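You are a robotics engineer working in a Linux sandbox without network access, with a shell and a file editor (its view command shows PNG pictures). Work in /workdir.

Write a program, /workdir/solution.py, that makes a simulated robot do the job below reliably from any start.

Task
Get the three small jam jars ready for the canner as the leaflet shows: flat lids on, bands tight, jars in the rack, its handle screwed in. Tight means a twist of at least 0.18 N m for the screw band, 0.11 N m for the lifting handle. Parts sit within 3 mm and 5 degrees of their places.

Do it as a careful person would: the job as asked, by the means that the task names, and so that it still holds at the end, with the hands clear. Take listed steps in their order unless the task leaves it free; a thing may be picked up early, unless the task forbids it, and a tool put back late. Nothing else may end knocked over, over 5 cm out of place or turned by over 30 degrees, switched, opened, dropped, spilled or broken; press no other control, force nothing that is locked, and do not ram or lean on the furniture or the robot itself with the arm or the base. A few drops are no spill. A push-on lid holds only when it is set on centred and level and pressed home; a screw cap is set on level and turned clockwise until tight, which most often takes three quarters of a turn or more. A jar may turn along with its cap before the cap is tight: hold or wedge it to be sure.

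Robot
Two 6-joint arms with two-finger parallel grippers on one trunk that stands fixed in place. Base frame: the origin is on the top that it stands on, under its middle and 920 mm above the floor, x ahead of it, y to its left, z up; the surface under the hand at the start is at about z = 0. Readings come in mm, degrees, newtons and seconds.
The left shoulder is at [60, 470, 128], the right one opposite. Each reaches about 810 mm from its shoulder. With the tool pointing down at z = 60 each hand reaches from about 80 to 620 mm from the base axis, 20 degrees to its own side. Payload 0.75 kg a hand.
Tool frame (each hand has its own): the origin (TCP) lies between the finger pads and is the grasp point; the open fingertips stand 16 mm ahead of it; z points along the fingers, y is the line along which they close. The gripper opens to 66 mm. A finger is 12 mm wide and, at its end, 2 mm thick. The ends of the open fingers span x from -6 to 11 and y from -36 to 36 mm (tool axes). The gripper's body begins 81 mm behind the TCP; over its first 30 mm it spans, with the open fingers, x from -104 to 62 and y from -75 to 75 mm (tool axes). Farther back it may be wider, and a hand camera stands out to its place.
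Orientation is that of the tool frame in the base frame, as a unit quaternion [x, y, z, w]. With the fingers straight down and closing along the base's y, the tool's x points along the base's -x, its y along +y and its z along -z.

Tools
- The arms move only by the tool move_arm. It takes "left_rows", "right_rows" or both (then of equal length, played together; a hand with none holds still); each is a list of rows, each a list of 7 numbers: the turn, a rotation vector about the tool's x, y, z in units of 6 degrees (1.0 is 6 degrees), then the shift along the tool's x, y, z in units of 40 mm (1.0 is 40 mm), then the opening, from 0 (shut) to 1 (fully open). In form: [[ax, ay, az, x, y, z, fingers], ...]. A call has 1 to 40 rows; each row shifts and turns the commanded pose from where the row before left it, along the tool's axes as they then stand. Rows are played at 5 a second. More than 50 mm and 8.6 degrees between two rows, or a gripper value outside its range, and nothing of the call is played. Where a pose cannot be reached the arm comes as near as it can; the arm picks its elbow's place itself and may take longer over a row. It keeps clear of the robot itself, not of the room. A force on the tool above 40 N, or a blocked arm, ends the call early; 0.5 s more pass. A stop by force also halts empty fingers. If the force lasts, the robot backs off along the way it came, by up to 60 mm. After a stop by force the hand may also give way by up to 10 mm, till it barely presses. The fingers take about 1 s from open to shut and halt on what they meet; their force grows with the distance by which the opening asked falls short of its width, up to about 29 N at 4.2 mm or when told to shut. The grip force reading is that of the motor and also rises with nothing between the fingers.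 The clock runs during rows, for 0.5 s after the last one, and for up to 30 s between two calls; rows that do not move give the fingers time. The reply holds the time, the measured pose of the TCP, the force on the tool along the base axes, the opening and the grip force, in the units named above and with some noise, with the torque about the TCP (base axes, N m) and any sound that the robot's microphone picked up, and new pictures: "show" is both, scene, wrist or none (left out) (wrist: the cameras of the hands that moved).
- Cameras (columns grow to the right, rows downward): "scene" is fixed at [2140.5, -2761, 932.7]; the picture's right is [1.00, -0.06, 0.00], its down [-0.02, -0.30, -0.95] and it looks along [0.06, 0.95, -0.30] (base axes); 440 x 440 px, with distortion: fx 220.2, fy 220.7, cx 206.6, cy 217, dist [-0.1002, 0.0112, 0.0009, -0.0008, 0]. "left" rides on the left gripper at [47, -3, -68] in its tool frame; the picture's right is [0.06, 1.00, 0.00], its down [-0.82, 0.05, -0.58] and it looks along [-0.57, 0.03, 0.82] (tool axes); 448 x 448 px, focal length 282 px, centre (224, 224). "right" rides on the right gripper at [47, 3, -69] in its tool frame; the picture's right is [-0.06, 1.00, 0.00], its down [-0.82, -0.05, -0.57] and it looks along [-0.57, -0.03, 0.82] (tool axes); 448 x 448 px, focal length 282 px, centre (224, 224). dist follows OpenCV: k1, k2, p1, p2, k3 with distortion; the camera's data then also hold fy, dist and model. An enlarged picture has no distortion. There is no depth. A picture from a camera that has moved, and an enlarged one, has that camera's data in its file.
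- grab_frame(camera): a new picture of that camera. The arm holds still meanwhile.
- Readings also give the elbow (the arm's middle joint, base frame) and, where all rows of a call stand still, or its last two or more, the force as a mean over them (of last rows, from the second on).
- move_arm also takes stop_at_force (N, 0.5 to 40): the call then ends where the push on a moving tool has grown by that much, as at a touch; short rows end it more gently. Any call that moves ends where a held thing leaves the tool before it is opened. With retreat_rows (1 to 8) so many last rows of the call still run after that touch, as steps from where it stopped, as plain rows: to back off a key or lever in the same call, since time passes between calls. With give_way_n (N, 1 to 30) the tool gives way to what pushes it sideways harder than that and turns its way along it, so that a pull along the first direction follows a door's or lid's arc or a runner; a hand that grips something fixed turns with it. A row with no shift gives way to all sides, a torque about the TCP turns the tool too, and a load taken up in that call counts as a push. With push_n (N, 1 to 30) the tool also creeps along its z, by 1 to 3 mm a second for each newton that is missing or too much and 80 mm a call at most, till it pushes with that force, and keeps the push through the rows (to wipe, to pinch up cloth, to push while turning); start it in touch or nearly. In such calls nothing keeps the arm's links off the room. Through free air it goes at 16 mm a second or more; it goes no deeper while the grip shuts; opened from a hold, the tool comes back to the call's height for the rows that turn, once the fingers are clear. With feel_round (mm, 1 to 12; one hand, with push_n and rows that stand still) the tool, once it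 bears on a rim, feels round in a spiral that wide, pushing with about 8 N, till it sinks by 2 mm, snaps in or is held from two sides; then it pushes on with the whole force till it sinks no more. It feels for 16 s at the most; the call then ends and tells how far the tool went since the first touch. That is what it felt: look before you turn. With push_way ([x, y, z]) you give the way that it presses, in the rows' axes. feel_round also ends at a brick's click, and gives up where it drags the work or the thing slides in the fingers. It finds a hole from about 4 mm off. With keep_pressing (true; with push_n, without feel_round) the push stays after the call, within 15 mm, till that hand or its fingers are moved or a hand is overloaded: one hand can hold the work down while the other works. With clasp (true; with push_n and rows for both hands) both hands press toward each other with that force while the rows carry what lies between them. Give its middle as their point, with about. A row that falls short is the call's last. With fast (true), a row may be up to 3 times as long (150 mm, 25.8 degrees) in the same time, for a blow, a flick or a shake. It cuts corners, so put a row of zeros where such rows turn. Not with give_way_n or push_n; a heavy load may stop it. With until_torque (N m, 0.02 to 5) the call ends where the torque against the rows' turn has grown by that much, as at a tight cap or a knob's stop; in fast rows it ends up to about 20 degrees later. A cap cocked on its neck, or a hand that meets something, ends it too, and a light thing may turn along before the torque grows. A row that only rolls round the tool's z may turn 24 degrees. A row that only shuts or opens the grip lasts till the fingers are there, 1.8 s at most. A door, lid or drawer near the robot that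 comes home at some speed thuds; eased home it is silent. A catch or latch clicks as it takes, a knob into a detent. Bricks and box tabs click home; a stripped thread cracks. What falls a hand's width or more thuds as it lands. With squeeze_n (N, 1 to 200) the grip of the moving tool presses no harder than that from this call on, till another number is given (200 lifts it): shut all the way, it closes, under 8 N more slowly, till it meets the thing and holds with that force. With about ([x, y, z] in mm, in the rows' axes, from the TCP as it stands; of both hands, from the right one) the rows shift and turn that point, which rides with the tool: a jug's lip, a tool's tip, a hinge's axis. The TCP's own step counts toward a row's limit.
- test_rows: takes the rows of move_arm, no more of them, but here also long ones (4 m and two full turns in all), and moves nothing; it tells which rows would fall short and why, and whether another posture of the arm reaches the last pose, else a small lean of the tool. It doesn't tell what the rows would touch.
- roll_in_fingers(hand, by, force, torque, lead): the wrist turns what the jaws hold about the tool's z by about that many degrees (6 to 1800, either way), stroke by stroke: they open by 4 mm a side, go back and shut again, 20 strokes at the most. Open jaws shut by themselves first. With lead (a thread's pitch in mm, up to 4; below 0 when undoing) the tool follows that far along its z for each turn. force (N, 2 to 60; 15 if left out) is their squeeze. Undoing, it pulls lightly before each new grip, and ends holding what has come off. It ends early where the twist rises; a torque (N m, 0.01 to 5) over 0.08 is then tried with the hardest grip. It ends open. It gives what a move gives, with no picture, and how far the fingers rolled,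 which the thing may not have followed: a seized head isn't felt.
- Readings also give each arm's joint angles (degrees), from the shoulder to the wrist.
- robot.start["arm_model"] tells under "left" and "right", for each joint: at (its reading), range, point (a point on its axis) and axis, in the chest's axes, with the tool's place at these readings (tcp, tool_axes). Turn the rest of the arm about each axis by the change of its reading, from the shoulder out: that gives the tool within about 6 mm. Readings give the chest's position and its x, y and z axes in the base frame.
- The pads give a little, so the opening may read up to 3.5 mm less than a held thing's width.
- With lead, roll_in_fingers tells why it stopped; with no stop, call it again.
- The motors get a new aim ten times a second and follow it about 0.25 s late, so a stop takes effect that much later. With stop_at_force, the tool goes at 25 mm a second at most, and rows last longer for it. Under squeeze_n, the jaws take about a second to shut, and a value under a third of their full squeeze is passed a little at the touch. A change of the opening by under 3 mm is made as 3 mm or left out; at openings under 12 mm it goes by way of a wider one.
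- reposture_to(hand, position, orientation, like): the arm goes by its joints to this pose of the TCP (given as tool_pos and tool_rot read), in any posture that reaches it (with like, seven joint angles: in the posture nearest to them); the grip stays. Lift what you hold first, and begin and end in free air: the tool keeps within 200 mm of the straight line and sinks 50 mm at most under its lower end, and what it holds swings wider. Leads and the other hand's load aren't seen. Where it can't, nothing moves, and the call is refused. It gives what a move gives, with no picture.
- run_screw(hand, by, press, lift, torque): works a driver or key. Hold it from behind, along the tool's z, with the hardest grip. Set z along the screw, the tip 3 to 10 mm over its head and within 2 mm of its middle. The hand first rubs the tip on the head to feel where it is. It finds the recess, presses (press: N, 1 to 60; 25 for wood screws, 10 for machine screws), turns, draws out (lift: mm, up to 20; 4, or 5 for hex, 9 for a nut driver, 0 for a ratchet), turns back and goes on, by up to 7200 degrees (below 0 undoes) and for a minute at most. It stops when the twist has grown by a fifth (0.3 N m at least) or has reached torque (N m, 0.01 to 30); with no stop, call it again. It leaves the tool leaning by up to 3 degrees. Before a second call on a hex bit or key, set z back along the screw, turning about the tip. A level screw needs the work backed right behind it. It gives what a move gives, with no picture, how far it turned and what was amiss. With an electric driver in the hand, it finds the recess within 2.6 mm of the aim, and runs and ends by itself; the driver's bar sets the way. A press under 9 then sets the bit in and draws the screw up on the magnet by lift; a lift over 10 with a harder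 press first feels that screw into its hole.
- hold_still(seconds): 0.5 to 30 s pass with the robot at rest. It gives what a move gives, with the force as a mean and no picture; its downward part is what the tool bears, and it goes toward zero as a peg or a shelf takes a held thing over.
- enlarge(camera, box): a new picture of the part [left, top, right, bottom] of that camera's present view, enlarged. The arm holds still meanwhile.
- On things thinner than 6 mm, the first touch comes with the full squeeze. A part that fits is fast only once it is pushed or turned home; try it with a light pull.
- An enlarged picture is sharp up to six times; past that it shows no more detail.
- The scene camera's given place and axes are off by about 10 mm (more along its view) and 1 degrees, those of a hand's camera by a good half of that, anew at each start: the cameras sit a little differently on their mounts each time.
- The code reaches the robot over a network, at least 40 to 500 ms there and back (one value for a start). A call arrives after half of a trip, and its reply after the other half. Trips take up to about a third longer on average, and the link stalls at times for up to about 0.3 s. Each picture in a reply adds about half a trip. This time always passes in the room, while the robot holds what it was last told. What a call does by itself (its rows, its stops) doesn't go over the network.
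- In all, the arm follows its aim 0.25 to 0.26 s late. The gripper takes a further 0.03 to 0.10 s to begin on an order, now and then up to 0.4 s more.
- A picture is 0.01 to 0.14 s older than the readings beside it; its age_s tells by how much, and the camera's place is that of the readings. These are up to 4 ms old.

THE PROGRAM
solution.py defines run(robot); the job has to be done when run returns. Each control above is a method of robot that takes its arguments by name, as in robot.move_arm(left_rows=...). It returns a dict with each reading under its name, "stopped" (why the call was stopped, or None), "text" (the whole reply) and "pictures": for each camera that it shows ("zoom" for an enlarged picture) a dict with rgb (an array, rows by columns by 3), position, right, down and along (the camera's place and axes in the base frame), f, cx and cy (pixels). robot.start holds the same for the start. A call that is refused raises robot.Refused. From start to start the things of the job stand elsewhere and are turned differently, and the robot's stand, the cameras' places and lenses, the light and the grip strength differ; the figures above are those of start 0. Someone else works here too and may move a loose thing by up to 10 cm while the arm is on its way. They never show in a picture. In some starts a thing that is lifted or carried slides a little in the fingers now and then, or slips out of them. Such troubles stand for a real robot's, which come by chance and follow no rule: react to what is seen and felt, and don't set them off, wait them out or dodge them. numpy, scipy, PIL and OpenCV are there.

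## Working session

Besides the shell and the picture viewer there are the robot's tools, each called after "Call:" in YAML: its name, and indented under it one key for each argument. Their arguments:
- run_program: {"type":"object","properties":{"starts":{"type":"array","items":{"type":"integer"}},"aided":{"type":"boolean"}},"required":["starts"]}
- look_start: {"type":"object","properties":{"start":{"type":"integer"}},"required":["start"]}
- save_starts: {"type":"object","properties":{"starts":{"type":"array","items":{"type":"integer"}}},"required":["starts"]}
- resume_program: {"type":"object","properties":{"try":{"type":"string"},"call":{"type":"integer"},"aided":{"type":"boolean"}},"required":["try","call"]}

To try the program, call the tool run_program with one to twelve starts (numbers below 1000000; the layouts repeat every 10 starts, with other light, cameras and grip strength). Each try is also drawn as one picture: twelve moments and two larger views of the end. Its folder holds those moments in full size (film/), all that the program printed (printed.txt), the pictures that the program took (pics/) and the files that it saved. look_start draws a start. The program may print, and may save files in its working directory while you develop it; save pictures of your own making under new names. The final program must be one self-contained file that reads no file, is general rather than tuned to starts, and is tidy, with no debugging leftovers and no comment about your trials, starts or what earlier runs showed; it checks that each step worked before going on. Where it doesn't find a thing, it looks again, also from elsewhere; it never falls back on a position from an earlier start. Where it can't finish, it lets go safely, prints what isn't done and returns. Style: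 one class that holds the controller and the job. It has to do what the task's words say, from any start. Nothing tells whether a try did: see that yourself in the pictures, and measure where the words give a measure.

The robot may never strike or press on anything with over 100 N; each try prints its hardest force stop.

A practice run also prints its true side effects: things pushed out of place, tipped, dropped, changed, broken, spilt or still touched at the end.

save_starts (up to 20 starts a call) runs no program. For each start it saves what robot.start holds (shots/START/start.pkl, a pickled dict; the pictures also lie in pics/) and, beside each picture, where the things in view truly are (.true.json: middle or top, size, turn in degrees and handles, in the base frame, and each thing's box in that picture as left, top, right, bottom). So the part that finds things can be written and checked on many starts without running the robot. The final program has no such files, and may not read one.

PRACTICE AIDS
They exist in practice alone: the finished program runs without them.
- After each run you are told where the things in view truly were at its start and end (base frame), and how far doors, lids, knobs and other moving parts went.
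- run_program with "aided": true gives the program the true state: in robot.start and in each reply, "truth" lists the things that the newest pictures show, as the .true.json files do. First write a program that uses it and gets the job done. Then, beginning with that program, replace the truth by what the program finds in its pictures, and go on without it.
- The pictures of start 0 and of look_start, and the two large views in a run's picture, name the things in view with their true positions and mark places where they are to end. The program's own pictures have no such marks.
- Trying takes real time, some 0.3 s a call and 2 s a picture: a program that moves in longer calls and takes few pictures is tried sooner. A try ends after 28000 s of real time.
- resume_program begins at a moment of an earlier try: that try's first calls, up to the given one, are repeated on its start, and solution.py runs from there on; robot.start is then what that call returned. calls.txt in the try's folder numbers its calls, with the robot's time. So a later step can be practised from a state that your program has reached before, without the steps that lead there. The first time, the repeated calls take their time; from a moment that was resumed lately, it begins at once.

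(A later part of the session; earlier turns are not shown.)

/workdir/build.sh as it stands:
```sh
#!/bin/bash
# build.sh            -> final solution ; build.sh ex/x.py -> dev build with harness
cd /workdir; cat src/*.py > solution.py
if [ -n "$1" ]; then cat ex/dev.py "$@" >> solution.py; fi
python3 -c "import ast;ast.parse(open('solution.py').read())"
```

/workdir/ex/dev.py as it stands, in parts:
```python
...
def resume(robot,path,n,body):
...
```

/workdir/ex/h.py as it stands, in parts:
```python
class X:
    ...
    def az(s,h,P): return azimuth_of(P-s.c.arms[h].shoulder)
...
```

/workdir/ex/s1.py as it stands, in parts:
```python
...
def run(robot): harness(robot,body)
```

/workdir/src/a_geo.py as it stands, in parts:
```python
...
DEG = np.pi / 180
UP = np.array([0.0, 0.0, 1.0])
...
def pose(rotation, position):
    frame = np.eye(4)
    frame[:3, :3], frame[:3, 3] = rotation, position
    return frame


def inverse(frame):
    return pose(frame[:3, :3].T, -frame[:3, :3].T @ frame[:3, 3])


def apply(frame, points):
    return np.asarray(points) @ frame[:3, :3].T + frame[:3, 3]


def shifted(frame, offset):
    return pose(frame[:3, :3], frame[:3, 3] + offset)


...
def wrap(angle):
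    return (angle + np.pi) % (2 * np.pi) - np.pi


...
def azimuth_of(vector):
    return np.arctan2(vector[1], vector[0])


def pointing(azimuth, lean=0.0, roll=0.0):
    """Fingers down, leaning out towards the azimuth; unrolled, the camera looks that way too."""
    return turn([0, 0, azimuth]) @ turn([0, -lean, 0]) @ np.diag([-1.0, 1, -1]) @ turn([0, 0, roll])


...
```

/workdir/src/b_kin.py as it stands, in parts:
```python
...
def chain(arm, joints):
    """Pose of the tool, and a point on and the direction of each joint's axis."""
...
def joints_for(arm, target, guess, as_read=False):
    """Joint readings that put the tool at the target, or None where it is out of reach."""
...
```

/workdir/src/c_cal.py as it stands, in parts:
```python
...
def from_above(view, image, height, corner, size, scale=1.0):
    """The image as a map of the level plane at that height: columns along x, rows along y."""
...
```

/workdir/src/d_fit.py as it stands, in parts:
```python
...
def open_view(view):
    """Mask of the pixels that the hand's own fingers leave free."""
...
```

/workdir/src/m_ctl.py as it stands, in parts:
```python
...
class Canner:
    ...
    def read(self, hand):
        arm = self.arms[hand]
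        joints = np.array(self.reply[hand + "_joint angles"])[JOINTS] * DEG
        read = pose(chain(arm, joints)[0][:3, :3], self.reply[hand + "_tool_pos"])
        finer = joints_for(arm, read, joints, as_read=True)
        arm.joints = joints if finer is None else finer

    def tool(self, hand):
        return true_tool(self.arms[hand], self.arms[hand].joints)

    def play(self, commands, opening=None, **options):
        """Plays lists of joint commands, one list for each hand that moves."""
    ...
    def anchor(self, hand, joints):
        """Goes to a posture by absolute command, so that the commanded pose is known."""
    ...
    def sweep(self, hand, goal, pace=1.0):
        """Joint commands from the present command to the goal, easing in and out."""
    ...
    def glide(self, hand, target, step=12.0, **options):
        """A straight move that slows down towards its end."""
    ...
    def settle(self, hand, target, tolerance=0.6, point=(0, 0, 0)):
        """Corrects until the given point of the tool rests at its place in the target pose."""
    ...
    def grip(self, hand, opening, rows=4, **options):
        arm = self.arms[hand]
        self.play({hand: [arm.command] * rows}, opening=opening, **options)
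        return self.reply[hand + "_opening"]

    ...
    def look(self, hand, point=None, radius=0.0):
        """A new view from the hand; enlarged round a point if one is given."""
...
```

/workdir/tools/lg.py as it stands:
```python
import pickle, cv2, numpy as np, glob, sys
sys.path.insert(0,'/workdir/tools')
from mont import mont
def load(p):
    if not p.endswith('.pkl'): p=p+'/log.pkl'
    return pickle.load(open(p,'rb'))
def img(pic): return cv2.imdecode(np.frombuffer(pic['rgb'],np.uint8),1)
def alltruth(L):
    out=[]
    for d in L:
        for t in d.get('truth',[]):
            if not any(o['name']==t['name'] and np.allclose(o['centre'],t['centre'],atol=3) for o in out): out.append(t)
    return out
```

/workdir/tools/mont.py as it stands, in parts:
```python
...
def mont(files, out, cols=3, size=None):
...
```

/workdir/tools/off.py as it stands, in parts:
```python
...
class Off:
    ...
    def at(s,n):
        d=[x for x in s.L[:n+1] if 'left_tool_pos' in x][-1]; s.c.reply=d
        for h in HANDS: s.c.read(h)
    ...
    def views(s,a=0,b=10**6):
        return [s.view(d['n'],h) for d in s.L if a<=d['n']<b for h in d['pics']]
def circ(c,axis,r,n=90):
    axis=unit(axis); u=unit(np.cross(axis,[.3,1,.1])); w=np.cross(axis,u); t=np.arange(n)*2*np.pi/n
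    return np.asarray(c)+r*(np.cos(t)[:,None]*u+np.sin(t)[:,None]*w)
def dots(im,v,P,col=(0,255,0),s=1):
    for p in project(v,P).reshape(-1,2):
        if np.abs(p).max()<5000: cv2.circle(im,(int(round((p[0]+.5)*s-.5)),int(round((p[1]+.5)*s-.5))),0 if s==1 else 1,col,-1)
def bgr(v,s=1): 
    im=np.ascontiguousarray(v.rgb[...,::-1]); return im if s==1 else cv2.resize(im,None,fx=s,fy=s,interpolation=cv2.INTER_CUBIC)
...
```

Call:
run_program:
  starts: [40,41,42,43,44,45,46,47,48,49]
  aided: true

```text
start 40: the program ran to its end; ended at 51 s after 12 calls; force stops 0; side effects: none; picture: runs/014_start40/film.png
truly, at the start (base frame, mm): canning rack middle [157.0, -18.0, 17.0], turned 93.0 degrees; small jam jar middle [327.0, -220.0, 38.0], turned -46.0 degrees; flat lid middle [256.0, 160.0, 26.0], turned 96.0 degrees; screw band middle [197.0, 326.0, 13.0], turned 17.0 degrees; band board middle [166.0, 200.0, 12.0], turned 96.0 degrees; jam board middle [187.0, -243.0, 20.0], turned 97.0 degrees
truly, at the end (base frame, mm): canning rack middle [157.0, -18.0, 17.0], turned 93.0 degrees; small jam jar middle [327.0, -220.0, 38.0], turned -46.0 degrees; flat lid middle [256.0, 160.0, 26.0], turned 96.0 degrees; flat lid middle [171.0, 151.0, 26.0], turned 96.0 degrees; small jam jar middle [158.0, -287.0, 48.0], turned 97.0 degrees; screw band middle [103.0, 284.0, 18.0], turned 68.0 degrees; screw band middle [197.0, 326.0, 13.0], turned 17.0 degrees; jam board middle [187.0, -243.0, 20.0], turned 97.0 degrees; band board middle [166.0, 200.0, 12.0], turned 96.0 degrees

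start 41: the program ran to its end; ended at 54 s after 12 calls; force stops 0; side effects: none; picture: runs/014_start41/film.png
truly, at the start (base frame, mm): canning rack middle [260.0, -73.0, 17.0], turned -99.0 degrees; flat lid middle [171.0, -235.0, 26.0], turned -90.0 degrees; flat lid middle [256.0, -235.0, 26.0], turned -90.0 degrees; flat lid middle [341.0, -235.0, 26.0], turned -90.0 degrees; screw band middle [263.0, -420.0, 8.0], turned 165.0 degrees; screw band middle [348.0, -311.0, 18.0], turned 59.0 degrees; band board middle [256.0, -285.0, 12.0], turned -90.0 degrees; jam board middle [236.0, 150.0, 20.0], turned -90.0 degrees
truly, at the end (base frame, mm): canning rack middle [260.0, -73.0, 17.0], turned -99.0 degrees; small jam jar middle [191.0, 231.0, 48.0], turned 150.0 degrees; flat lid middle [171.0, -235.0, 26.0], turned -90.0 degrees; flat lid middle [256.0, -235.0, 26.0], turned -90.0 degrees; small jam jar middle [271.0, 190.0, 48.0], turned -90.0 degrees; flat lid middle [341.0, -235.0, 26.0], turned -90.0 degrees; screw band middle [145.0, -344.0, 18.0], turned -47.0 degrees; screw band middle [263.0, -420.0, 8.0], turned 165.0 degrees; screw band middle [348.0, -311.0, 18.0], turned 59.0 degrees; lifting handle middle [271.0, 90.0, 75.0], turned -90.0 degrees; band board middle [256.0, -285.0, 12.0], turned -90.0 degrees; jam board middle [236.0, 150.0, 20.0], turned -90.0 degrees; canning rack leaflet middle [575.0, -245.0, 133.0], turned -86.0 degrees

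start 42: the program ran to its end; ended at 51 s after 12 calls; force stops 0; side effects: none; picture: runs/014_start42/film.png
truly, at the start (base frame, mm): canning rack middle [144.0, -30.0, 17.0], turned 90.0 degrees; small jam jar middle [28.0, -249.0, 38.0], turned -146.0 degrees; small jam jar middle [208.0, -364.0, 38.0], turned -101.0 degrees; screw band middle [207.0, 302.0, 8.0], turned 92.0 degrees; jam board middle [161.0, -232.0, 20.0], turned 91.0 degrees
truly, at the end (base frame, mm): canning rack middle [144.0, -30.0, 17.0], turned 90.0 degrees; small jam jar middle [28.0, -249.0, 38.0], turned -146.0 degrees; flat lid middle [185.0, 127.0, 26.0], turned 80.0 degrees; small jam jar middle [208.0, -364.0, 38.0], turned -101.0 degrees; screw band middle [207.0, 302.0, 8.0], turned 92.0 degrees; jam board middle [161.0, -232.0, 20.0], turned 91.0 degrees; band board middle [110.0, 191.0, 12.0], turned 80.0 degrees

start 43: the program ran to its end; ended at 53 s after 12 calls; force stops 0; side effects: none; picture: runs/014_start43/film.png
truly, at the start (base frame, mm): small jam jar middle [244.0, 280.0, 42.0], turned -140.0 degrees; flat lid middle [282.0, -275.0, 26.0], turned -88.0 degrees; small jam jar middle [271.0, 190.0, 48.0], turned -90.0 degrees; flat lid middle [367.0, -273.0, 26.0], turned -88.0 degrees; screw band middle [418.0, -451.0, 8.0], turned 11.0 degrees; screw band middle [405.0, -113.0, 8.0], turned 150.0 degrees; band board middle [284.0, -325.0, 12.0], turned -88.0 degrees; canning rack leaflet middle [578.0, -264.0, 133.0], turned -88.0 degrees
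truly, at the end (base frame, mm): canning rack middle [261.0, -69.0, 17.0], turned -93.0 degrees; flat lid middle [197.0, -278.0, 26.0], turned -88.0 degrees; small jam jar middle [244.0, 280.0, 42.0], turned -140.0 degrees; flat lid middle [282.0, -275.0, 26.0], turned -88.0 degrees; small jam jar middle [271.0, 190.0, 48.0], turned -90.0 degrees; flat lid middle [367.0, -273.0, 26.0], turned -88.0 degrees; screw band middle [418.0, -451.0, 8.0], turned 11.0 degrees; screw band middle [184.0, -356.0, 18.0], turned -96.0 degrees; screw band middle [405.0, -113.0, 8.0], turned 150.0 degrees; lifting handle middle [271.0, 90.0, 75.0], turned -90.0 degrees; band board middle [284.0, -325.0, 12.0], turned -88.0 degrees; jam board middle [236.0, 150.0, 20.0], turned -90.0 degrees; canning rack leaflet middle [578.0, -264.0, 133.0], turned -88.0 degrees

start 44: the program ran to its end; ended at 59 s after 12 calls; force stops 0; side effects: none; picture: runs/014_start44/film.png
truly, at the start (base frame, mm): flat lid middle [242.0, -252.0, 26.0], turned -76.0 degrees; flat lid middle [325.0, -232.0, 26.0], turned -76.0 degrees; screw band middle [222.0, -343.0, 18.0], turned 18.0 degrees; screw band middle [316.0, -382.0, 18.0], turned 68.0 degrees; band board middle [254.0, -301.0, 12.0], turned -76.0 degrees; canning rack leaflet middle [572.0, -278.0, 133.0], turned -85.0 degrees
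truly, at the end (base frame, mm): canning rack middle [271.0, -65.0, 17.0], turned -90.0 degrees; flat lid middle [160.0, -272.0, 26.0], turned -76.0 degrees; small jam jar middle [256.0, 275.0, 42.0], turned 34.0 degrees; flat lid middle [242.0, -252.0, 26.0], turned -76.0 degrees; small jam jar middle [249.0, 185.0, 48.0], turned -99.0 degrees; flat lid middle [325.0, -232.0, 26.0], turned -76.0 degrees; screw band middle [222.0, -343.0, 18.0], turned 18.0 degrees; screw band middle [194.0, -454.0, 8.0], turned -114.0 degrees; screw band middle [316.0, -382.0, 18.0], turned 68.0 degrees; lifting handle middle [234.0, 86.0, 75.0], turned -99.0 degrees; band board middle [254.0, -301.0, 12.0], turned -76.0 degrees; jam board middle [208.0, 151.0, 20.0], turned -99.0 degrees; canning rack leaflet middle [572.0, -278.0, 133.0], turned -85.0 degrees

start 45: the program ran to its end; ended at 54 s after 12 calls; force stops 0; side effects: none; picture: runs/014_start45/film.png
truly, at the start (base frame, mm): flat lid middle [256.0, -235.0, 26.0], turned -90.0 degrees; flat lid middle [341.0, -235.0, 26.0], turned -90.0 degrees; screw band middle [360.0, -416.0, 8.0], turned 7.0 degrees; screw band middle [399.0, -140.0, 8.0], turned 147.0 degrees; band board middle [256.0, -285.0, 12.0], turned -90.0 degrees; canning rack leaflet middle [574.0, -265.0, 133.0], turned -93.0 degrees
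truly, at the end (base frame, mm): canning rack middle [256.0, -70.0, 17.0], turned -90.0 degrees; flat lid middle [171.0, -235.0, 26.0], turned -90.0 degrees; flat lid middle [256.0, -235.0, 26.0], turned -90.0 degrees; small jam jar middle [239.0, 188.0, 48.0], turned -93.0 degrees; flat lid middle [341.0, -235.0, 26.0], turned -90.0 degrees; screw band middle [125.0, -348.0, 15.0], turned -146.0 degrees; screw band middle [360.0, -416.0, 8.0], turned 7.0 degrees; screw band middle [399.0, -140.0, 8.0], turned 147.0 degrees; lifting handle middle [234.0, 88.0, 75.0], turned -93.0 degrees; band board middle [256.0, -285.0, 12.0], turned -90.0 degrees; jam board middle [202.0, 150.0, 20.0], turned -93.0 degrees; canning rack leaflet middle [574.0, -265.0, 133.0], turned -93.0 degrees

start 46: the program ran to its end; ended at 57 s after 12 calls; force stops 0; side effects: none; picture: runs/014_start46/film.png
truly, at the start (base frame, mm): canning rack middle [151.0, -44.0, 17.0], turned 90.0 degrees; small jam jar middle [205.0, -414.0, 28.0], turned 173.0 degrees; small jam jar middle [125.0, -286.0, 48.0], turned 90.0 degrees; screw band middle [255.0, 252.0, 14.0], turned 91.0 degrees; band board middle [130.0, 169.0, 12.0], turned 91.0 degrees; jam board middle [160.0, -247.0, 20.0], turned 90.0 degrees
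truly, at the end (base frame, mm): canning rack middle [151.0, -44.0, 17.0], turned 90.0 degrees; small jam jar middle [205.0, -414.0, 28.0], turned 173.0 degrees; flat lid middle [216.0, 120.0, 26.0], turned 91.0 degrees; small jam jar middle [290.0, -15.0, 38.0], turned -79.0 degrees; small jam jar middle [125.0, -286.0, 48.0], turned 90.0 degrees; screw band middle [255.0, 252.0, 14.0], turned 91.0 degrees; jam board middle [160.0, -247.0, 20.0], turned 90.0 degrees; band board middle [130.0, 169.0, 12.0], turned 91.0 degrees

start 47: the program ran to its end; ended at 52 s after 12 calls; force stops 0; side effects: none; picture: runs/014_start47/film.png
truly, at the start (base frame, mm): canning rack middle [150.0, -32.0, 17.0], turned 90.0 degrees; screw band middle [262.0, 282.0, 18.0], turned 121.0 degrees; jam board middle [189.0, -237.0, 20.0], turned 89.0 degrees; band board middle [164.0, 219.0, 12.0], turned 108.0 degrees
truly, at the end (base frame, mm): canning rack middle [150.0, -32.0, 17.0], turned 90.0 degrees; small jam jar middle [317.0, -105.0, 38.0], turned 82.0 degrees; flat lid middle [260.0, 198.0, 26.0], turned 108.0 degrees; small jam jar middle [272.0, -366.0, 43.0], turned -97.0 degrees; flat lid middle [179.0, 171.0, 26.0], turned 108.0 degrees; small jam jar middle [153.0, -276.0, 48.0], turned 89.0 degrees; screw band middle [262.0, 282.0, 18.0], turned 121.0 degrees; screw band middle [127.0, 323.0, 14.0], turned -125.0 degrees; jam board middle [189.0, -237.0, 20.0], turned 89.0 degrees; band board middle [164.0, 219.0, 12.0], turned 108.0 degrees; canning rack leaflet middle [-168.0, 150.0, 133.0], turned 88.0 degrees

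start 48: the program ran to its end; ended at 54 s after 12 calls; force stops 0; side effects: none; picture: runs/014_start48/film.png
truly, at the start (base frame, mm): flat lid middle [341.0, -235.0, 26.0], turned -90.0 degrees; screw band middle [382.0, -421.0, 8.0], turned 113.0 degrees; band board middle [256.0, -285.0, 12.0], turned -90.0 degrees; canning rack leaflet middle [555.0, -242.0, 133.0], turned -84.0 degrees
truly, at the end (base frame, mm): canning rack middle [237.0, -77.0, 17.0], turned -88.0 degrees; flat lid middle [171.0, -235.0, 26.0], turned -90.0 degrees; flat lid middle [256.0, -235.0, 26.0], turned -90.0 degrees; small jam jar middle [274.0, 181.0, 48.0], turned -88.0 degrees; flat lid middle [341.0, -235.0, 26.0], turned -90.0 degrees; screw band middle [209.0, -415.0, 8.0], turned 146.0 degrees; screw band middle [256.0, -330.0, 18.0], turned -90.0 degrees; screw band middle [382.0, -421.0, 8.0], turned 113.0 degrees; lifting handle middle [278.0, 81.0, 75.0], turned -88.0 degrees; band board middle [256.0, -285.0, 12.0], turned -90.0 degrees; jam board middle [241.0, 140.0, 20.0], turned -88.0 degrees; canning rack leaflet middle [555.0, -242.0, 133.0], turned -84.0 degrees

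start 49: the program ran to its end; ended at 57 s after 12 calls; force stops 0; side effects: none; picture: runs/014_start49/film.png
truly, at the start (base frame, mm): canning rack middle [280.0, -28.0, 17.0], turned -91.0 degrees; flat lid middle [339.0, -215.0, 26.0], turned -96.0 degrees; screw band middle [397.0, -316.0, 8.0], turned -19.0 degrees; band board middle [250.0, -257.0, 12.0], turned -96.0 degrees; canning rack leaflet middle [580.0, -227.0, 133.0], turned -92.0 degrees; jam board middle [216.0, 198.0, 20.0], turned -100.0 degrees
truly, at the end (base frame, mm): canning rack middle [280.0, -28.0, 17.0], turned -91.0 degrees; small jam jar middle [180.0, 293.0, 48.0], turned 2.0 degrees; flat lid middle [170.0, -198.0, 26.0], turned -96.0 degrees; flat lid middle [254.0, -207.0, 26.0], turned -96.0 degrees; small jam jar middle [257.0, 231.0, 48.0], turned -100.0 degrees; flat lid middle [339.0, -215.0, 26.0], turned -96.0 degrees; screw band middle [178.0, -341.0, 18.0], turned -136.0 degrees; screw band middle [265.0, -391.0, 8.0], turned -159.0 degrees; screw band middle [397.0, -316.0, 8.0], turned -19.0 degrees; lifting handle middle [239.0, 133.0, 75.0], turned -100.0 degrees; band board middle [250.0, -257.0, 12.0], turned -96.0 degrees; jam board middle [216.0, 198.0, 20.0], turned -100.0 degrees; canning rack leaflet middle [580.0, -227.0, 133.0], turned -92.0 degrees
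```

```bash
cd /workdir/tools
cat > cache.py <<'E'
from off import *
import os
def survey(run):
    f='/tmp/sv_'+run.replace('/','_')+'.pkl'
    if not os.path.exists(f):
        o=Off('runs/'+run); vs=[v for v in o.views(1,12)]; pickle.dump((vs,alltruth(o.L[:12])),open(f,'wb'))
    return pickle.load(open(f,'rb'))
RUNS=['014_start%d'%s for s in range(40,50)]
KIND={'small jam jar':'jar','flat lid':'lid','screw band':'band','lifting handle':'handle','canning rack':'rack'}
E
cat > look1.py <<'E'
from cache import *
vs,T=survey(sys.argv[1]); mont([bgr(v) for v in vs],'../v/a.png',6,260)
E
python3 look1.py 014_start49
```

```text
(no output)
```

View /workdir/v/a.png

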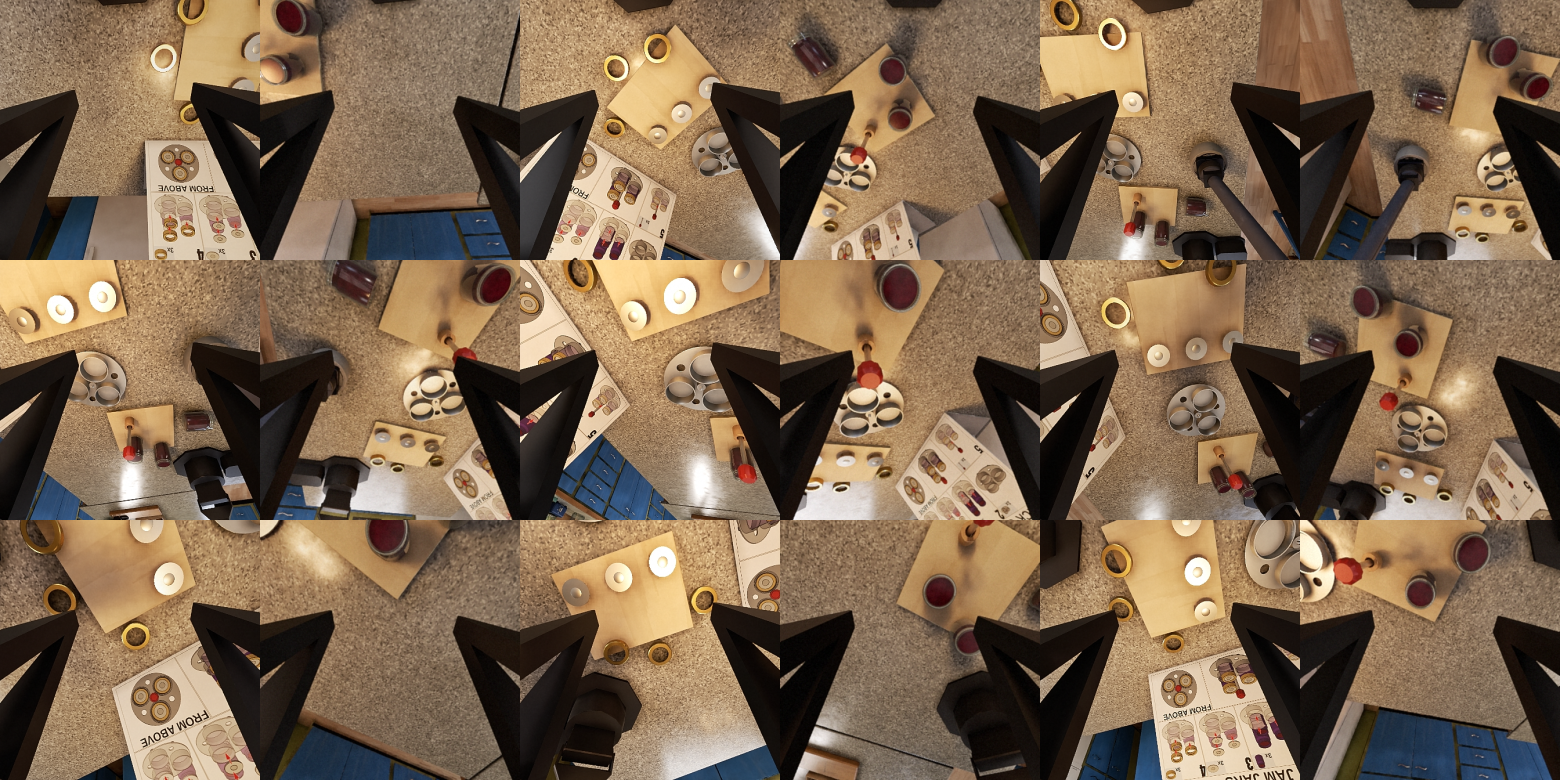

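```bash
cd /workdir && cat > src/e_find.py <<'E'


# ---------------------------------------------------------------- finding parts

WORK_AREA = np.array([[-70.0, -540.0], [460.0, 540.0]])
CELL = 1.5
# The circles by which a part is spotted: their radii, their height over its foot, and the
# heights at which its foot may lie.
RINGS = {"jar": ((21.4, 24.5), 69, (0, 5, 10)), "lid": ((9.4, 24.6), 3.8, (0, 10, 24)),
         "band": ((19.9, 28), 14.5, (0, 5, 10)), "handle": ((15,), 118, (10,)), "cup": ((33,), 30, (0,))}


def prepare(view):
    """Adds the mask of usable pixels, the log tones and how jam-coloured each pixel is."""
    if not hasattr(view, "free"):
        view.free = open_view(view)
        view.tones = np.log(view.rgb.astype(np.float32) + 25)
        red, green, blue = cv2.split(cv2.GaussianBlur(np.log(view.rgb.astype(np.float32) + 6), (0, 0), 1))
        purple = red + blue - 2 * green
        view.jam = purple - np.median(purple[view.free > 0])


def ring_kernels(radii):
    span = int(max(radii) / CELL) + 3
    y, x = CELL * np.mgrid[-span:span + 1, -span:span + 1]
    rings = [np.exp(-0.5 * ((np.hypot(x, y) - radius) / 1.1) ** 2) for radius in radii]
    weight = sum(ring / ring.sum() for ring in rings) / len(rings)
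    return [(weight * wave(2 * np.arctan2(y, x))).astype(np.float32) for wave in (np.cos, np.sin)]


def sight_weight(view, height, corner, size):
    """How well a view shows each cell of a level plane."""
    eye = view.camera[:3, 3]
    x, y = (corner[k] + CELL * np.arange(size[k], dtype=np.float32) - eye[k] for k in (0, 1))
    drop = max(eye[2] - height, 1)
    steepness = drop ** 2 / (drop ** 2 + x ** 2 + y[:, None] ** 2)
    return (steepness ** 2 * from_above(view, view.free, height, corner, size, CELL)).astype(np.float32)


def ring_map(views, radii, height, corner, size):
    """For each cell, how well the views agree on circles round it at that height."""
    total, seen = 0.0, 0.15
    kernels = ring_kernels(radii)
    for view in views:
        weight = sight_weight(view, height, corner, size)
        flat = cv2.GaussianBlur(from_above(view, view.tones, height, corner, size, CELL), (0, 0), 0.7)
        dx, dy = (cv2.Sobel(flat, -1, *order) / 8 for order in ((1, 0), (0, 1)))
        xx, yy, xy = (cv2.transform(a * b, np.ones((1, 3))) for a, b in ((dx, dx), (dy, dy), (dx, dy)))
        scale = cv2.erode(weight, np.ones((5, 5))) / (xx + yy + 0.02 ** 2)
        total = total + sum(cv2.filter2D(field * scale, -1, kernel)
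                            for field, kernel in zip((xx - yy, 2 * xy), kernels))
        seen = seen + cv2.blur(weight, (25, 25))
    return total / seen


def jam_map(views, height, corner, size):
    """For each cell, how well the views agree on jam colour there at that height."""
    total, seen = 0.0, 0.1
    for view in views:
        weight = sight_weight(view, height, corner, size) ** 0.5
        total = total + weight * np.clip(from_above(view, view.jam, height, corner, size, CELL) / 0.25 - 0.3, 0, 1)
        seen = seen + weight
    return total / seen


def peaks(score, floor, corner, spacing=40.0):
    """The map's summits above the floor as (value, x, y), best first."""
    score, found = score.copy(), []
    while score.max() > floor and len(found) < 12:
        row, column = np.unravel_index(score.argmax(), score.shape)
        found.append((score[row, column], *(corner + CELL * np.array([column, row]))))
        cv2.circle(score, (int(column), int(row)), int(spacing / CELL), 0, -1)
    return found
E
cd tools && cat > det1.py <<'E'
from cache import *
import time
corner=WORK_AREA[0]; size=tuple(((WORK_AREA[1]-corner)/CELL).astype(int))
ims=[]
for run in sys.argv[1:]:
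    vs,T=survey('014_start'+run); t0=time.time()
    for v in vs: prepare(v)
    print('==',run)
    for kind,(radii,top,feet) in RINGS.items():
        M=np.max([ring_map(vs,radii,top+f,corner,size) for f in feet],0)
        tr=[t for t in T if KIND.get(t['name'])==(kind if kind!='cup' else 'rack')]
        out=[]
        for s,x,y in peaks(M,.12,corner)[:7]:
            t=min(T,key=lambda t:np.hypot(t['centre'][0]-x,t['centre'][1]-y)+(1000 if t['name'] not in KIND else 0)); d=np.hypot(t['centre'][0]-x,t['centre'][1]-y)
            ok=KIND[t['name']]==kind and d<18 or kind=='cup' and KIND[t['name']]=='rack' and abs(d-48)<8
            out.append('%.2f%s'%(s,'*' if ok else '('+(KIND[t['name']] if d<60 else '%d,%d'%(x,y))+')'))
        print(kind,*out)
        if len(ims)<6: ims.append(np.repeat(np.clip(M*400,0,255).astype(np.uint8)[...,None],3,2))
    M=jam_map(vs,30,corner,size); 
    if len(ims)<6: ims.append(np.repeat(np.clip(M*255,0,255).astype(np.uint8)[...,None],3,2))
    M=cv2.GaussianBlur(M,(0,0),9); out=[]
    for s,x,y in peaks(M,.2,corner,60)[:6]:
        t=min(T,key=lambda t:np.hypot(t['centre'][0]-x,t['centre'][1]-y)+(1000 if t['name'] not in KIND else 0)); d=np.hypot(t['centre'][0]-x,t['centre'][1]-y)
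        out.append('%.2f(%s %d)'%(s,KIND[t['name']],d))
    print('jam',*out,'t %.1f'%(time.time()-t0))
mont(ims,'../v/a.png',6); im=cv2.imread('../v/a.png'); cv2.imwrite('../v/a.png',cv2.resize(im,None,fx=.7,fy=.7,interpolation=cv2.INTER_AREA))
E
python3 det1.py 49 40 41 42 43 44 45 46 47 48
```

```text
== 49
jar 0.80* 0.79* 0.41(86,376) 0.40(42,376) 0.38(35,-381) 0.36(lid) 0.31(lid)
lid 0.69* 0.64* 0.63* 0.49(band) 0.46(band) 0.42(band) 0.37(rack)
band 0.79* 0.76* 0.71* 0.55(lid) 0.53(lid) 0.50(lid) 0.49(rack)
handle 0.41* 0.39(45,360) 0.39(84,361) 0.37(band) 0.35(84,-363) 0.33(36,-364) 0.33(band)
cup 0.70* 0.66* 0.66* 0.66(42,393) 0.51(38,-396) 0.49(lid) 0.49(89,393)
jam 0.89(jar 6) 0.66(jar 9) 0.65(jar 5) 0.47(jar 212) 0.39(lid 240) 0.36(jar 263) t 11.1
== 40
jar 0.84* 0.79* 0.53* 0.46(band) 0.45(33,-381) 0.44(lid) 0.42(155,73)
lid 0.68* 0.65* 0.63* 0.52(band) 0.46(band) 0.45(band) 0.37(rack)
band 0.89* 0.76* 0.76* 0.54(lid) 0.54(lid) 0.53(lid) 0.50(rack)
handle 0.66(band) 0.62* 0.50(band) 0.39(39,-364) 0.35(71,394) 0.35(jar) 0.35(153,-114)
cup 0.78* 0.71* 0.67* 0.66(84,-397) 0.62(29,-399) 0.58(band) 0.55(jar)
jam 0.73(jar 7) 0.66(jar 9) 0.55(jar 1) 0.54(jar 165) 0.47(jar 98) 0.40(rack 157) t 10.1
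== 41
jar 0.80* 0.75* 0.72* 0.39(51,406) 0.39(band) 0.29(-64,399) 0.29(band)
lid 0.72* 0.67* 0.62* 0.57(band) 0.56(band) 0.48(band) 0.38(rack)
band 0.82* 0.82* 0.72* 0.54(rack) 0.50(lid) 0.49(rack) 0.49(lid)
handle 0.38(447,-367) 0.38(band) 0.36(band) 0.35(53,387) 0.34* 0.32(jar) 0.31(447,-412)
cup 0.73* 0.69* 0.67* 0.62(65,429) 0.57(band) 0.48(band) 0.43(lid)
jam 0.76(jar 13) 0.70(jar 6) 0.65(jar 4) 0.52(band 230) 0.38(jar 201) 0.36(jar 268) t 10.4
== 42
jar 0.79* 0.73* 0.70* 0.53(66,-381) 0.50(113,-387) 0.46(65,411) 0.42(band)
lid 0.63* 0.59* 0.58* 0.54(band) 0.46(band) 0.37(rack) 0.35(jar)
band 0.87* 0.74* 0.54(lid) 0.50* 0.49(lid) 0.49(lid) 0.46(rack)
handle 0.66(band) 0.65(-61,291) 0.48(jar) 0.45* 0.43(band) 0.40(41,-364) 0.39(99,-91)
cup 1.08(92,-394) 0.73* 0.71(42,-396) 0.70* 0.69* 0.61(57,427) 0.49(lid)
jam 0.75(jar 4) 0.70(jar 8) 0.61(jar 4) 0.46(jar 149) 0.40(rack 132) 0.26(lid 114) t 10.9
== 43
jar 0.79* 0.79* 0.76* 0.33(band) 0.33(6,73) 0.31(86,-381) 0.30(-10,-24)
lid 0.69* 0.68* 0.66* 0.54(band) 0.43(band) 0.41(rack) 0.39(band)
band 0.76* 0.74* 0.70* 0.54(rack) 0.50(rack) 0.49(lid) 0.49(lid)
handle 0.55(band) 0.36(band) 0.33(12,-72) 0.33(36,366) 0.33(jar) 0.32(449,-381) 0.32(168,-486)
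cup 0.81* 0.78* 0.67* 0.48(86,-399) 0.48(-7,-3) 0.46(jar) 0.44(band)
jam 0.72(jar 15) 0.66(jar 2) 0.61(jar 10) 0.40(jar 180) 0.40(band 245) 0.29(band 100) t 10.4
== 44
jar 0.81* 0.80* 0.67* 0.48(68,-414) 0.40(102,-433) 0.38(29,-415) 0.36(32,378)
lid 0.70* 0.68* 0.65* 0.61(band) 0.49(band) 0.45(band) 0.37(rack)
band 0.82* 0.77* 0.76* 0.56(240,-117) 0.53(rack) 0.52(lid) 0.49(lid)
handle 0.39(jar) 0.36(68,-393) 0.35(447,-448) 0.35(band) 0.34(33,363) 0.34(band) 0.33(81,361)
cup 0.85(84,-439) 0.73* 0.70* 0.64* 0.56(band) 0.54(36,-432) 0.46(35,394)
jam 0.66(jar 1) 0.64(jar 15) 0.58(jar 11) 0.36(jar 104) 0.30(jar 339) 0.27(jar 326) t 10.6
== 45
jar 0.82* 0.66* 0.61* 0.39(42,381) 0.35(38,-381) 0.33(113,418) 0.33(-4,25)
lid 0.65* 0.60* 0.53* 0.51(band) 0.46(band) 0.46(band) 0.43(293,-123)
band 0.80* 0.79* 0.68* 0.54(rack) 0.48(rack) 0.48(lid) 0.47(lid)
handle 0.42(band) 0.40(45,367) 0.40(band) 0.40(jar) 0.37(435,-424) 0.34(38,-367) 0.34(170,-489)
cup 0.78* 0.78* 0.68* 0.58(44,397) 0.48(41,-397) 0.43(9,-3) 0.43(band)
jam 0.70(jar 11) 0.67(jar 12) 0.65(jar 14) 0.49(jar 116) 0.37(jar 388) 0.33(jar 292) t 10.9
== 46
jar 0.83* 0.56* 0.44(band) 0.39(102,-84) 0.36(band) 0.36(-7,31) 0.33(33,-379)
lid 0.57* 0.56* 0.56* 0.48(band) 0.44(band) 0.41(band) 0.38(rack)
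band 0.80* 0.66* 0.55* 0.49(lid) 0.47(lid) 0.46(lid) 0.44(rack)
handle 0.65(band) 0.57* 0.50(band) 0.40(72,367) 0.36(33,-366) 0.35(104,-103) 0.31(150,-130)
cup 0.78* 0.76* 0.72* 0.51(jar) 0.45(32,-397) 0.41(-10,4) 0.41(lid)
jam 0.85(jar 7) 0.67(jar 0) 0.67(jar 5) 0.43(lid 113) 0.38(jar 153) 0.35(handle 196) t 9.9
== 47
jar 0.75* 0.66* 0.65* 0.48(86,-378) 0.40(105,-75) 0.35(lid) 0.31(lid)
lid 0.58* 0.56* 0.56(band) 0.56* 0.42(band) 0.37(band) 0.37(rack)
band 0.76* 0.66* 0.63* 0.49(lid) 0.48(rack) 0.47(lid) 0.47(rack)
handle 0.64(-53,303) 0.53(-59,259) 0.44* 0.43(band) 0.37(86,-363) 0.36(handle) 0.34(jar)
cup 0.77* 0.76* 0.72* 0.50(jar) 0.48(band) 0.43(2,-1) 0.42(69,-396)
jam 0.73(jar 17) 0.68(jar 10) 0.66(jar 3) 0.41(rack 141) 0.24(lid 145) 0.23(jar 134) t 11.0
== 48
jar 0.81* 0.75* 0.61* 0.49(35,-379) 0.39(111,-387) 0.37(rack) 0.32(-4,31)
lid 0.67* 0.62(band) 0.62* 0.59* 0.45(band) 0.44(band) 0.40(rack)
band 0.86* 0.79* 0.68* 0.53(rack) 0.52(rack) 0.47(lid) 0.47(lid)
handle 0.45(band) 0.43(38,-363) 0.39(band) 0.39(band) 0.37(jar) 0.36(84,-361) 0.34(420,-228)
cup 0.81(35,-396) 0.70(95,-396) 0.69* 0.68* 0.67* 0.59(band) 0.41(lid)
jam 0.72(jar 9) 0.63(jar 5) 0.62(jar 3) 0.36(jar 272) 0.36(band 205) 0.34(jar 117) t 11.2
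```

View /workdir/v/a.png

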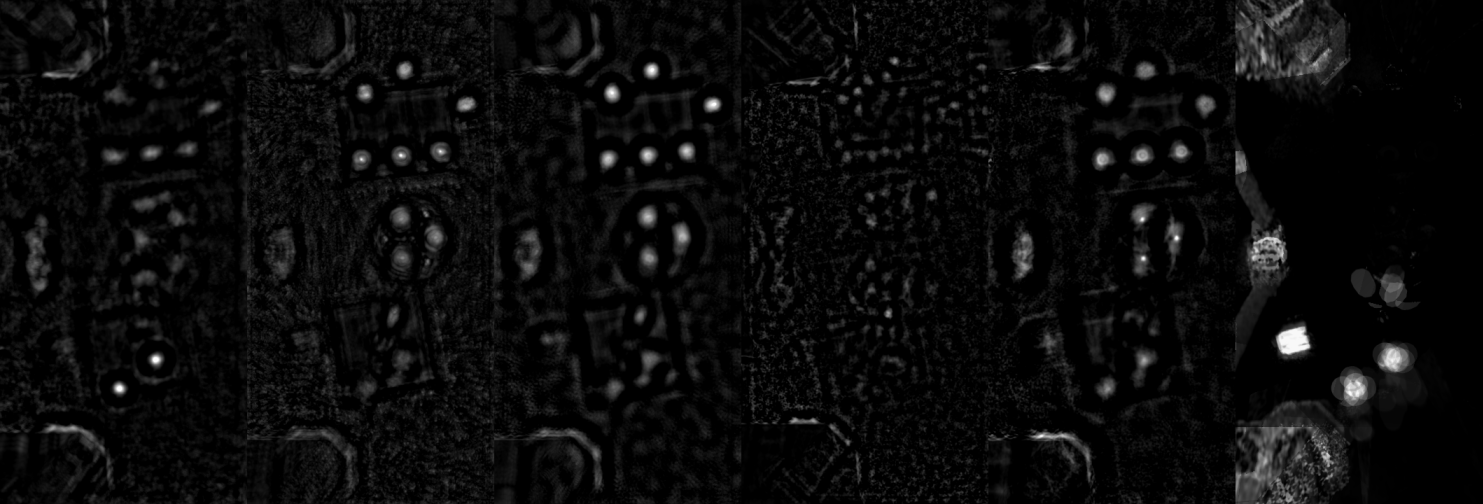

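```bash
cd /workdir && python3 - <<'E'
s=open('src/b_kin.py').read()
s=s.rstrip()+'''


def posture_for(arm, target):
    """Joint angles of the faultless arm for a tool pose, elbow up, or None."""
    elbow, wrist = arm.points[2] - arm.shoulder, arm.points[4] - arm.shoulder
    wanted = apply(target @ inverse(arm.tool), arm.points[4]) - arm.shoulder
    upper, fore = np.linalg.norm(elbow), np.linalg.norm(wrist - elbow)
    if not 180 < np.linalg.norm(wanted) < upper + fore - 8:
        return None

    def angles(reach):
        span = np.linalg.norm(reach)
        rise = np.arcsin(reach[2] / span) + np.arccos((upper ** 2 + span ** 2 - fore ** 2) / (2 * upper * span))
        return np.array([azimuth_of(reach), rise, np.arccos((upper ** 2 + fore ** 2 - span ** 2) / (2 * upper * fore))])

    joints = np.r_[wrap(arm.at[:3] + angles(wrist) - angles(wanted)), 0, 0, 0]
    straight, _, axes = chain(arm, joints)
    basis = np.c_[axes[3], axes[4], np.cross(axes[3], axes[4])]
    rest = basis.T @ target[:3, :3] @ straight[:3, :3].T @ basis
    side = 1 if rest[2, 0] < 0 else -1
    joints[3:] = (np.arctan2(side * rest[1, 0], -side * rest[2, 0]), side * np.arccos(np.clip(rest[0, 0], -1, 1)),
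                  np.arctan2(side * rest[0, 1], side * rest[0, 2]))
    return joints
'''
open('src/b_kin.py','w').write(s)
E
cd tools && cat > t1.py <<'E'
from off import *
o=Off('runs/009_start0'); a=o.c.arms['left']; rng=np.random.default_rng(0); import time; t=time.time()
for k in range(8):
    q=rng.uniform([-1,-.5,.5,-1.4,-1.5,-3],[1.5,.8,2,1.4,2,3]); p=posture_for(a,chain(a,q)[0]); print(((p-q)/DEG).round(1))
print((time.time()-t)/8)
E
python3 t1.py
cd .. && cat > ex/x9.py <<'E'
def body(c,R):
    x=X(c,R); h='left'; a=c.arms[h]; g='right'; b=c.arms[g]
    def tr(): return [(t['name'].split()[-1],t['centre'],t['yaw'],t['tilt']) for t in R.truth if np.linalg.norm(np.subtract(t['centre'][:2],(178,24)))<25 and t['name'] not in('flat lid',)]
    def rep(t):
        r=c.reply; T=c.tool(h); print(t,T[:3,3].round(1),'F',np.round(r[h+'_ft_force']),'Mz',r[h+'_moment'][2],r[g+'_moment'][2],'lag %.1f'%((a.command-a.joints)/DEG)[5],'q6 %.1f'%(a.joints[5]/DEG),*[u[2] for u in tr()],[l for l in r['text'].split('\n') if 'sound' in l or 'hear' in l])
    def twist(d):
        q=a.command; e=-np.eye(6)[5]*DEG; c.play({h:[q+e*d*min(1,(i+1)/2) for i in range(4)]}); rep('  tw')
    T0=c.tool(h); c.grip(h,66); T0=pose(pointing(x.az(h,T0[:3,3]),0,-40*DEG),[175.3,21.5,93]); c.glide(h,T0); c.settle(h,T0); c.grip(h,0); rep('gripped')
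    T=shifted(T0,115*UP); c.glide(h,T); c.settle(h,T); rep('lifted'); c.look(h); print(tr())
    P=c.tool(h)[:3,3]-60*UP; G=pose(pointing(120*DEG,90*DEG),P); pre=G@pose(np.eye(3),[0,0,-70])
    q=joints_for(b,pre,posture_for(b,pre)); print(q/DEG)
    c.play({g:c.sweep(g,b.command+[25*DEG*-1*np.sign(b.axes[0,2])*1,0,0,0,0,0])})
    far=G@pose(np.eye(3),[60,0,-110]); qf=joints_for(b,far,q); c.anchor(g,qf); print('anchored',(b.joints-qf)/DEG)
    c.glide(g,pre); print(c.settle(g,pre)); c.look(g); c.glide(g,G,8); print(c.settle(g,G,1)); c.look(g); c.grip(g,0); rep('held'); print(c.reply[g+'_opening'],tr()); c.look(g)
    for k in range(14): twist(2)
    for k in range(3): twist(8)
    twist(-2); c.look(g); print(tr())
    c.grip(g,66); c.glide(g,pre); rep('free'); c.look(g); print(tr())
def run(robot): resume(robot,'010_start0',156,body)
E
./build.sh ex/h.py ex/x9.py
```

```text
[ 0.   0.  -0.1 -0.   0.  -0. ]
[ 0.  0. -0.  0. -0.  0.]
[ 0. -0. -0. -0.  0.  0.]
[ 0.  0. -0. -0.  0.  0.]
[ 0.  0.  0.  0. -0. -0.]
[-0.  0. -0.  0.  0. -0.]
[-0.  0. -0.  0.  0. -0.]
[ 0. -0.  0. -0. -0.  0.]
0.0007682144641876221
```

Call:
resume_program:
  try: "runs/010_start0"
  call: 156
  aided: true

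```text
start 0: the program ran to its end; ended at 351 s after 55 calls; force stops 0; side effects: none; picture: runs/015_start0/film.png
truly, at the start (base frame, mm): canning rack middle [157.0, -18.0, 17.0], turned 93.0 degrees; small jam jar middle [327.0, -220.0, 38.0], turned -46.0 degrees; small jam jar middle [20.0, -191.0, 38.0], turned 45.0 degrees; small jam jar middle [158.0, -287.0, 48.0], turned 97.0 degrees; jam board middle [187.0, -243.0, 20.0], turned 97.0 degrees; band board middle [166.0, 200.0, 12.0], turned 96.0 degrees
truly, at the end (base frame, mm): canning rack middle [157.0, -15.0, 17.0], turned 93.0 degrees; small jam jar middle [180.0, 28.0, 46.0], turned -63.0 degrees; flat lid middle [180.0, 28.0, 84.0], turned 28.0 degrees; small jam jar middle [20.0, -191.0, 38.0], turned 45.0 degrees; flat lid middle [171.0, 151.0, 26.0], turned 96.0 degrees; small jam jar middle [158.0, -287.0, 48.0], turned 97.0 degrees; screw band middle [180.0, 28.0, 81.0], turned -76.0 degrees; lifting handle middle [145.0, -188.0, 75.0], turned 97.0 degrees; jam board middle [187.0, -243.0, 20.0], turned 97.0 degrees; band board middle [166.0, 200.0, 12.0], turned 96.0 degrees; canning rack leaflet middle [-184.0, 146.0, 133.0], turned 91.0 degrees
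gripped [174.9  21.9  92.6] F [ 0. -6.  0.] Mz 0.02 -0.04 lag 0.5 q6 40.2 -38.0 -48.0 []
lifted [175.3  21.1 207.4] F [  2. -10.   0.] Mz 0.0 0.0 lag 0.7 q6 40.1 -38.0 -48.0 []
[('jar', [179.0, 22.0, 161.0], -38.0, 0), ('band', [179.0, 22.0, 196.0], -48.0, 0)]
[  43.1    22.74  118.43  108.68   80.67 -143.9 ]
anchored [-0.14  0.18 -0.22 -0.44  0.1   0.21]
1.2835995306166053
0.2568993140907445
held [175.   22.8 210.5] F [ 2. -4. -3.] Mz 0.01 -0.25 lag 0.6 q6 40.1 -38.0 -48.0 []
53.0 [('jar', [179.0, 24.0, 164.0], -38.0, 0), ('band', [179.0, 24.0, 199.0], -48.0, 0)]
  tw [175.2  22.9 210.7] F [ 1. -5. -3.] Mz 0.36 -0.33 lag -1.3 q6 40.1 -38.0 -48.0 []
  tw [175.7  23.  210.9] F [ 1. -6. -1.] Mz 0.53 -0.52 lag -1.8 q6 38.6 -38.0 -50.0 []
  tw [176.2  23.3 211.2] F [ 0.  1. -7.] Mz 0.53 -0.61 lag -2.1 q6 36.9 -38.0 -50.0 []
  tw [176.5  23.  211.4] F [ 2. -4. -2.] Mz 0.64 -0.66 lag -2.4 q6 35.1 -39.0 -50.0 []
  tw [176.6  23.4 211.6] F [ 1.  4. -7.] Mz 0.63 -0.64 lag -2.6 q6 33.4 -39.0 -51.0 []
  tw [176.8  24.  211.7] F [ 1.  3. -8.] Mz 0.65 -0.64 lag -2.6 q6 31.4 -39.0 -51.0 []
  tw [176.9  23.6 211.3] F [ 2. -6. -2.] Mz 0.59 -0.61 lag -2.2 q6 29.0 -39.0 -52.0 []
  tw [176.3  24.6 211.7] F [ 0.  0. -4.] Mz 0.21 -0.35 lag -0.7 q6 25.4 -39.0 -52.0 []
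  tw [176.4  24.7 211.8] F [ 2.  1. -4.] Mz 0.24 -0.35 lag -1.1 q6 23.8 -40.0 -52.0 []
  tw [176.   25.2 212. ] F [ -2.   8. -10.] Mz 0.27 -0.38 lag -1.0 q6 21.7 -40.0 -52.0 []
  tw [176.2  25.1 212.2] F [ 1.  6. -9.] Mz 0.35 -0.36 lag -1.3 q6 20.0 -40.0 -52.0 []
  tw [176.3  25.1 212.3] F [ 0.  6. -8.] Mz 0.41 -0.42 lag -1.8 q6 18.5 -40.0 -52.0 []
  tw [176.4  25.2 212.5] F [-0.  6. -8.] Mz 0.5 -0.54 lag -1.9 q6 16.6 -40.0 -53.0 []
  tw [176.5  24.7 213.4] F [-0.  4. -6.] Mz 0.03 -0.08 lag -0.1 q6 12.8 -39.0 -52.0 []
   [204] move_arm STOPPED stopped in row 3 (left hand): the held thing left the tool; the commanded pose is now the measured one
  tw [175.4  23.8 213.6] F [ 1.  0. -1.] Mz 0.04 0.2 lag 0.0 q6 4.9 -37.0 []
  tw [175.2  23.9 213.8] F [-1.  3. -2.] Mz -0.01 0.06 lag -0.1 q6 -2.9 -37.0 []
  tw [175.3  23.9 213.9] F [ 1. -2.  1.] Mz 0.03 0.1 lag -0.0 q6 -11.1 -37.0 []
  tw [175.4  23.8 213.8] F [ 0. -2.  1.] Mz -0.02 0.07 lag 0.0 q6 -9.1 -37.0 []
[('jar', [185.0, 13.0, 156.0], -37.0, 28)]
free [175.4  23.8 213.6] F [ 0. -2.  0.] Mz -0.01 -0.14 lag 0.0 q6 -9.1 -63.0 -76.0 []
[('jar', [180.0, 28.0, 46.0], -63.0, 0), ('band', [180.0, 28.0, 81.0], -76.0, 0)]
```

```bash
cd /workdir
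cd tools && cat > t2.py <<'E'
from off import *
o=Off('runs/015_start0'); vs=o.views(157); ims=[]
for v in vs:
    im=bgr(v); t=[t for t in o.L[v.n]['truth'] if t['name']=='small jam jar' and abs(t['centre'][0]-180)<20]
    if t:
        c=np.array(t[0]['centre'])-[4,1.5,0]
        for z in (-38,18): dots(im,v,circ(c+z*UP,UP,28))
    print(v.n,v.hand,v.tool[:3,3],t and t[0]['centre']); ims.append(im)
mont(ims,'../v/a.png',3)
E
python3 t2.py
```

```text
173 left [175.19  21.21 207.69] [179.0, 22.0, 161.0]
184 right [209.7  -39.04 148.49] [179.0, 24.0, 163.0]
187 right [174.75  21.46 147.67] [179.0, 24.0, 163.0]
189 right [175.44  21.94 146.94] [179.0, 24.0, 164.0]
208 right [174.87  21.6  145.03] [185.0, 13.0, 156.0]
211 right [208.73 -39.86 149.65] [180.0, 28.0, 46.0]
```

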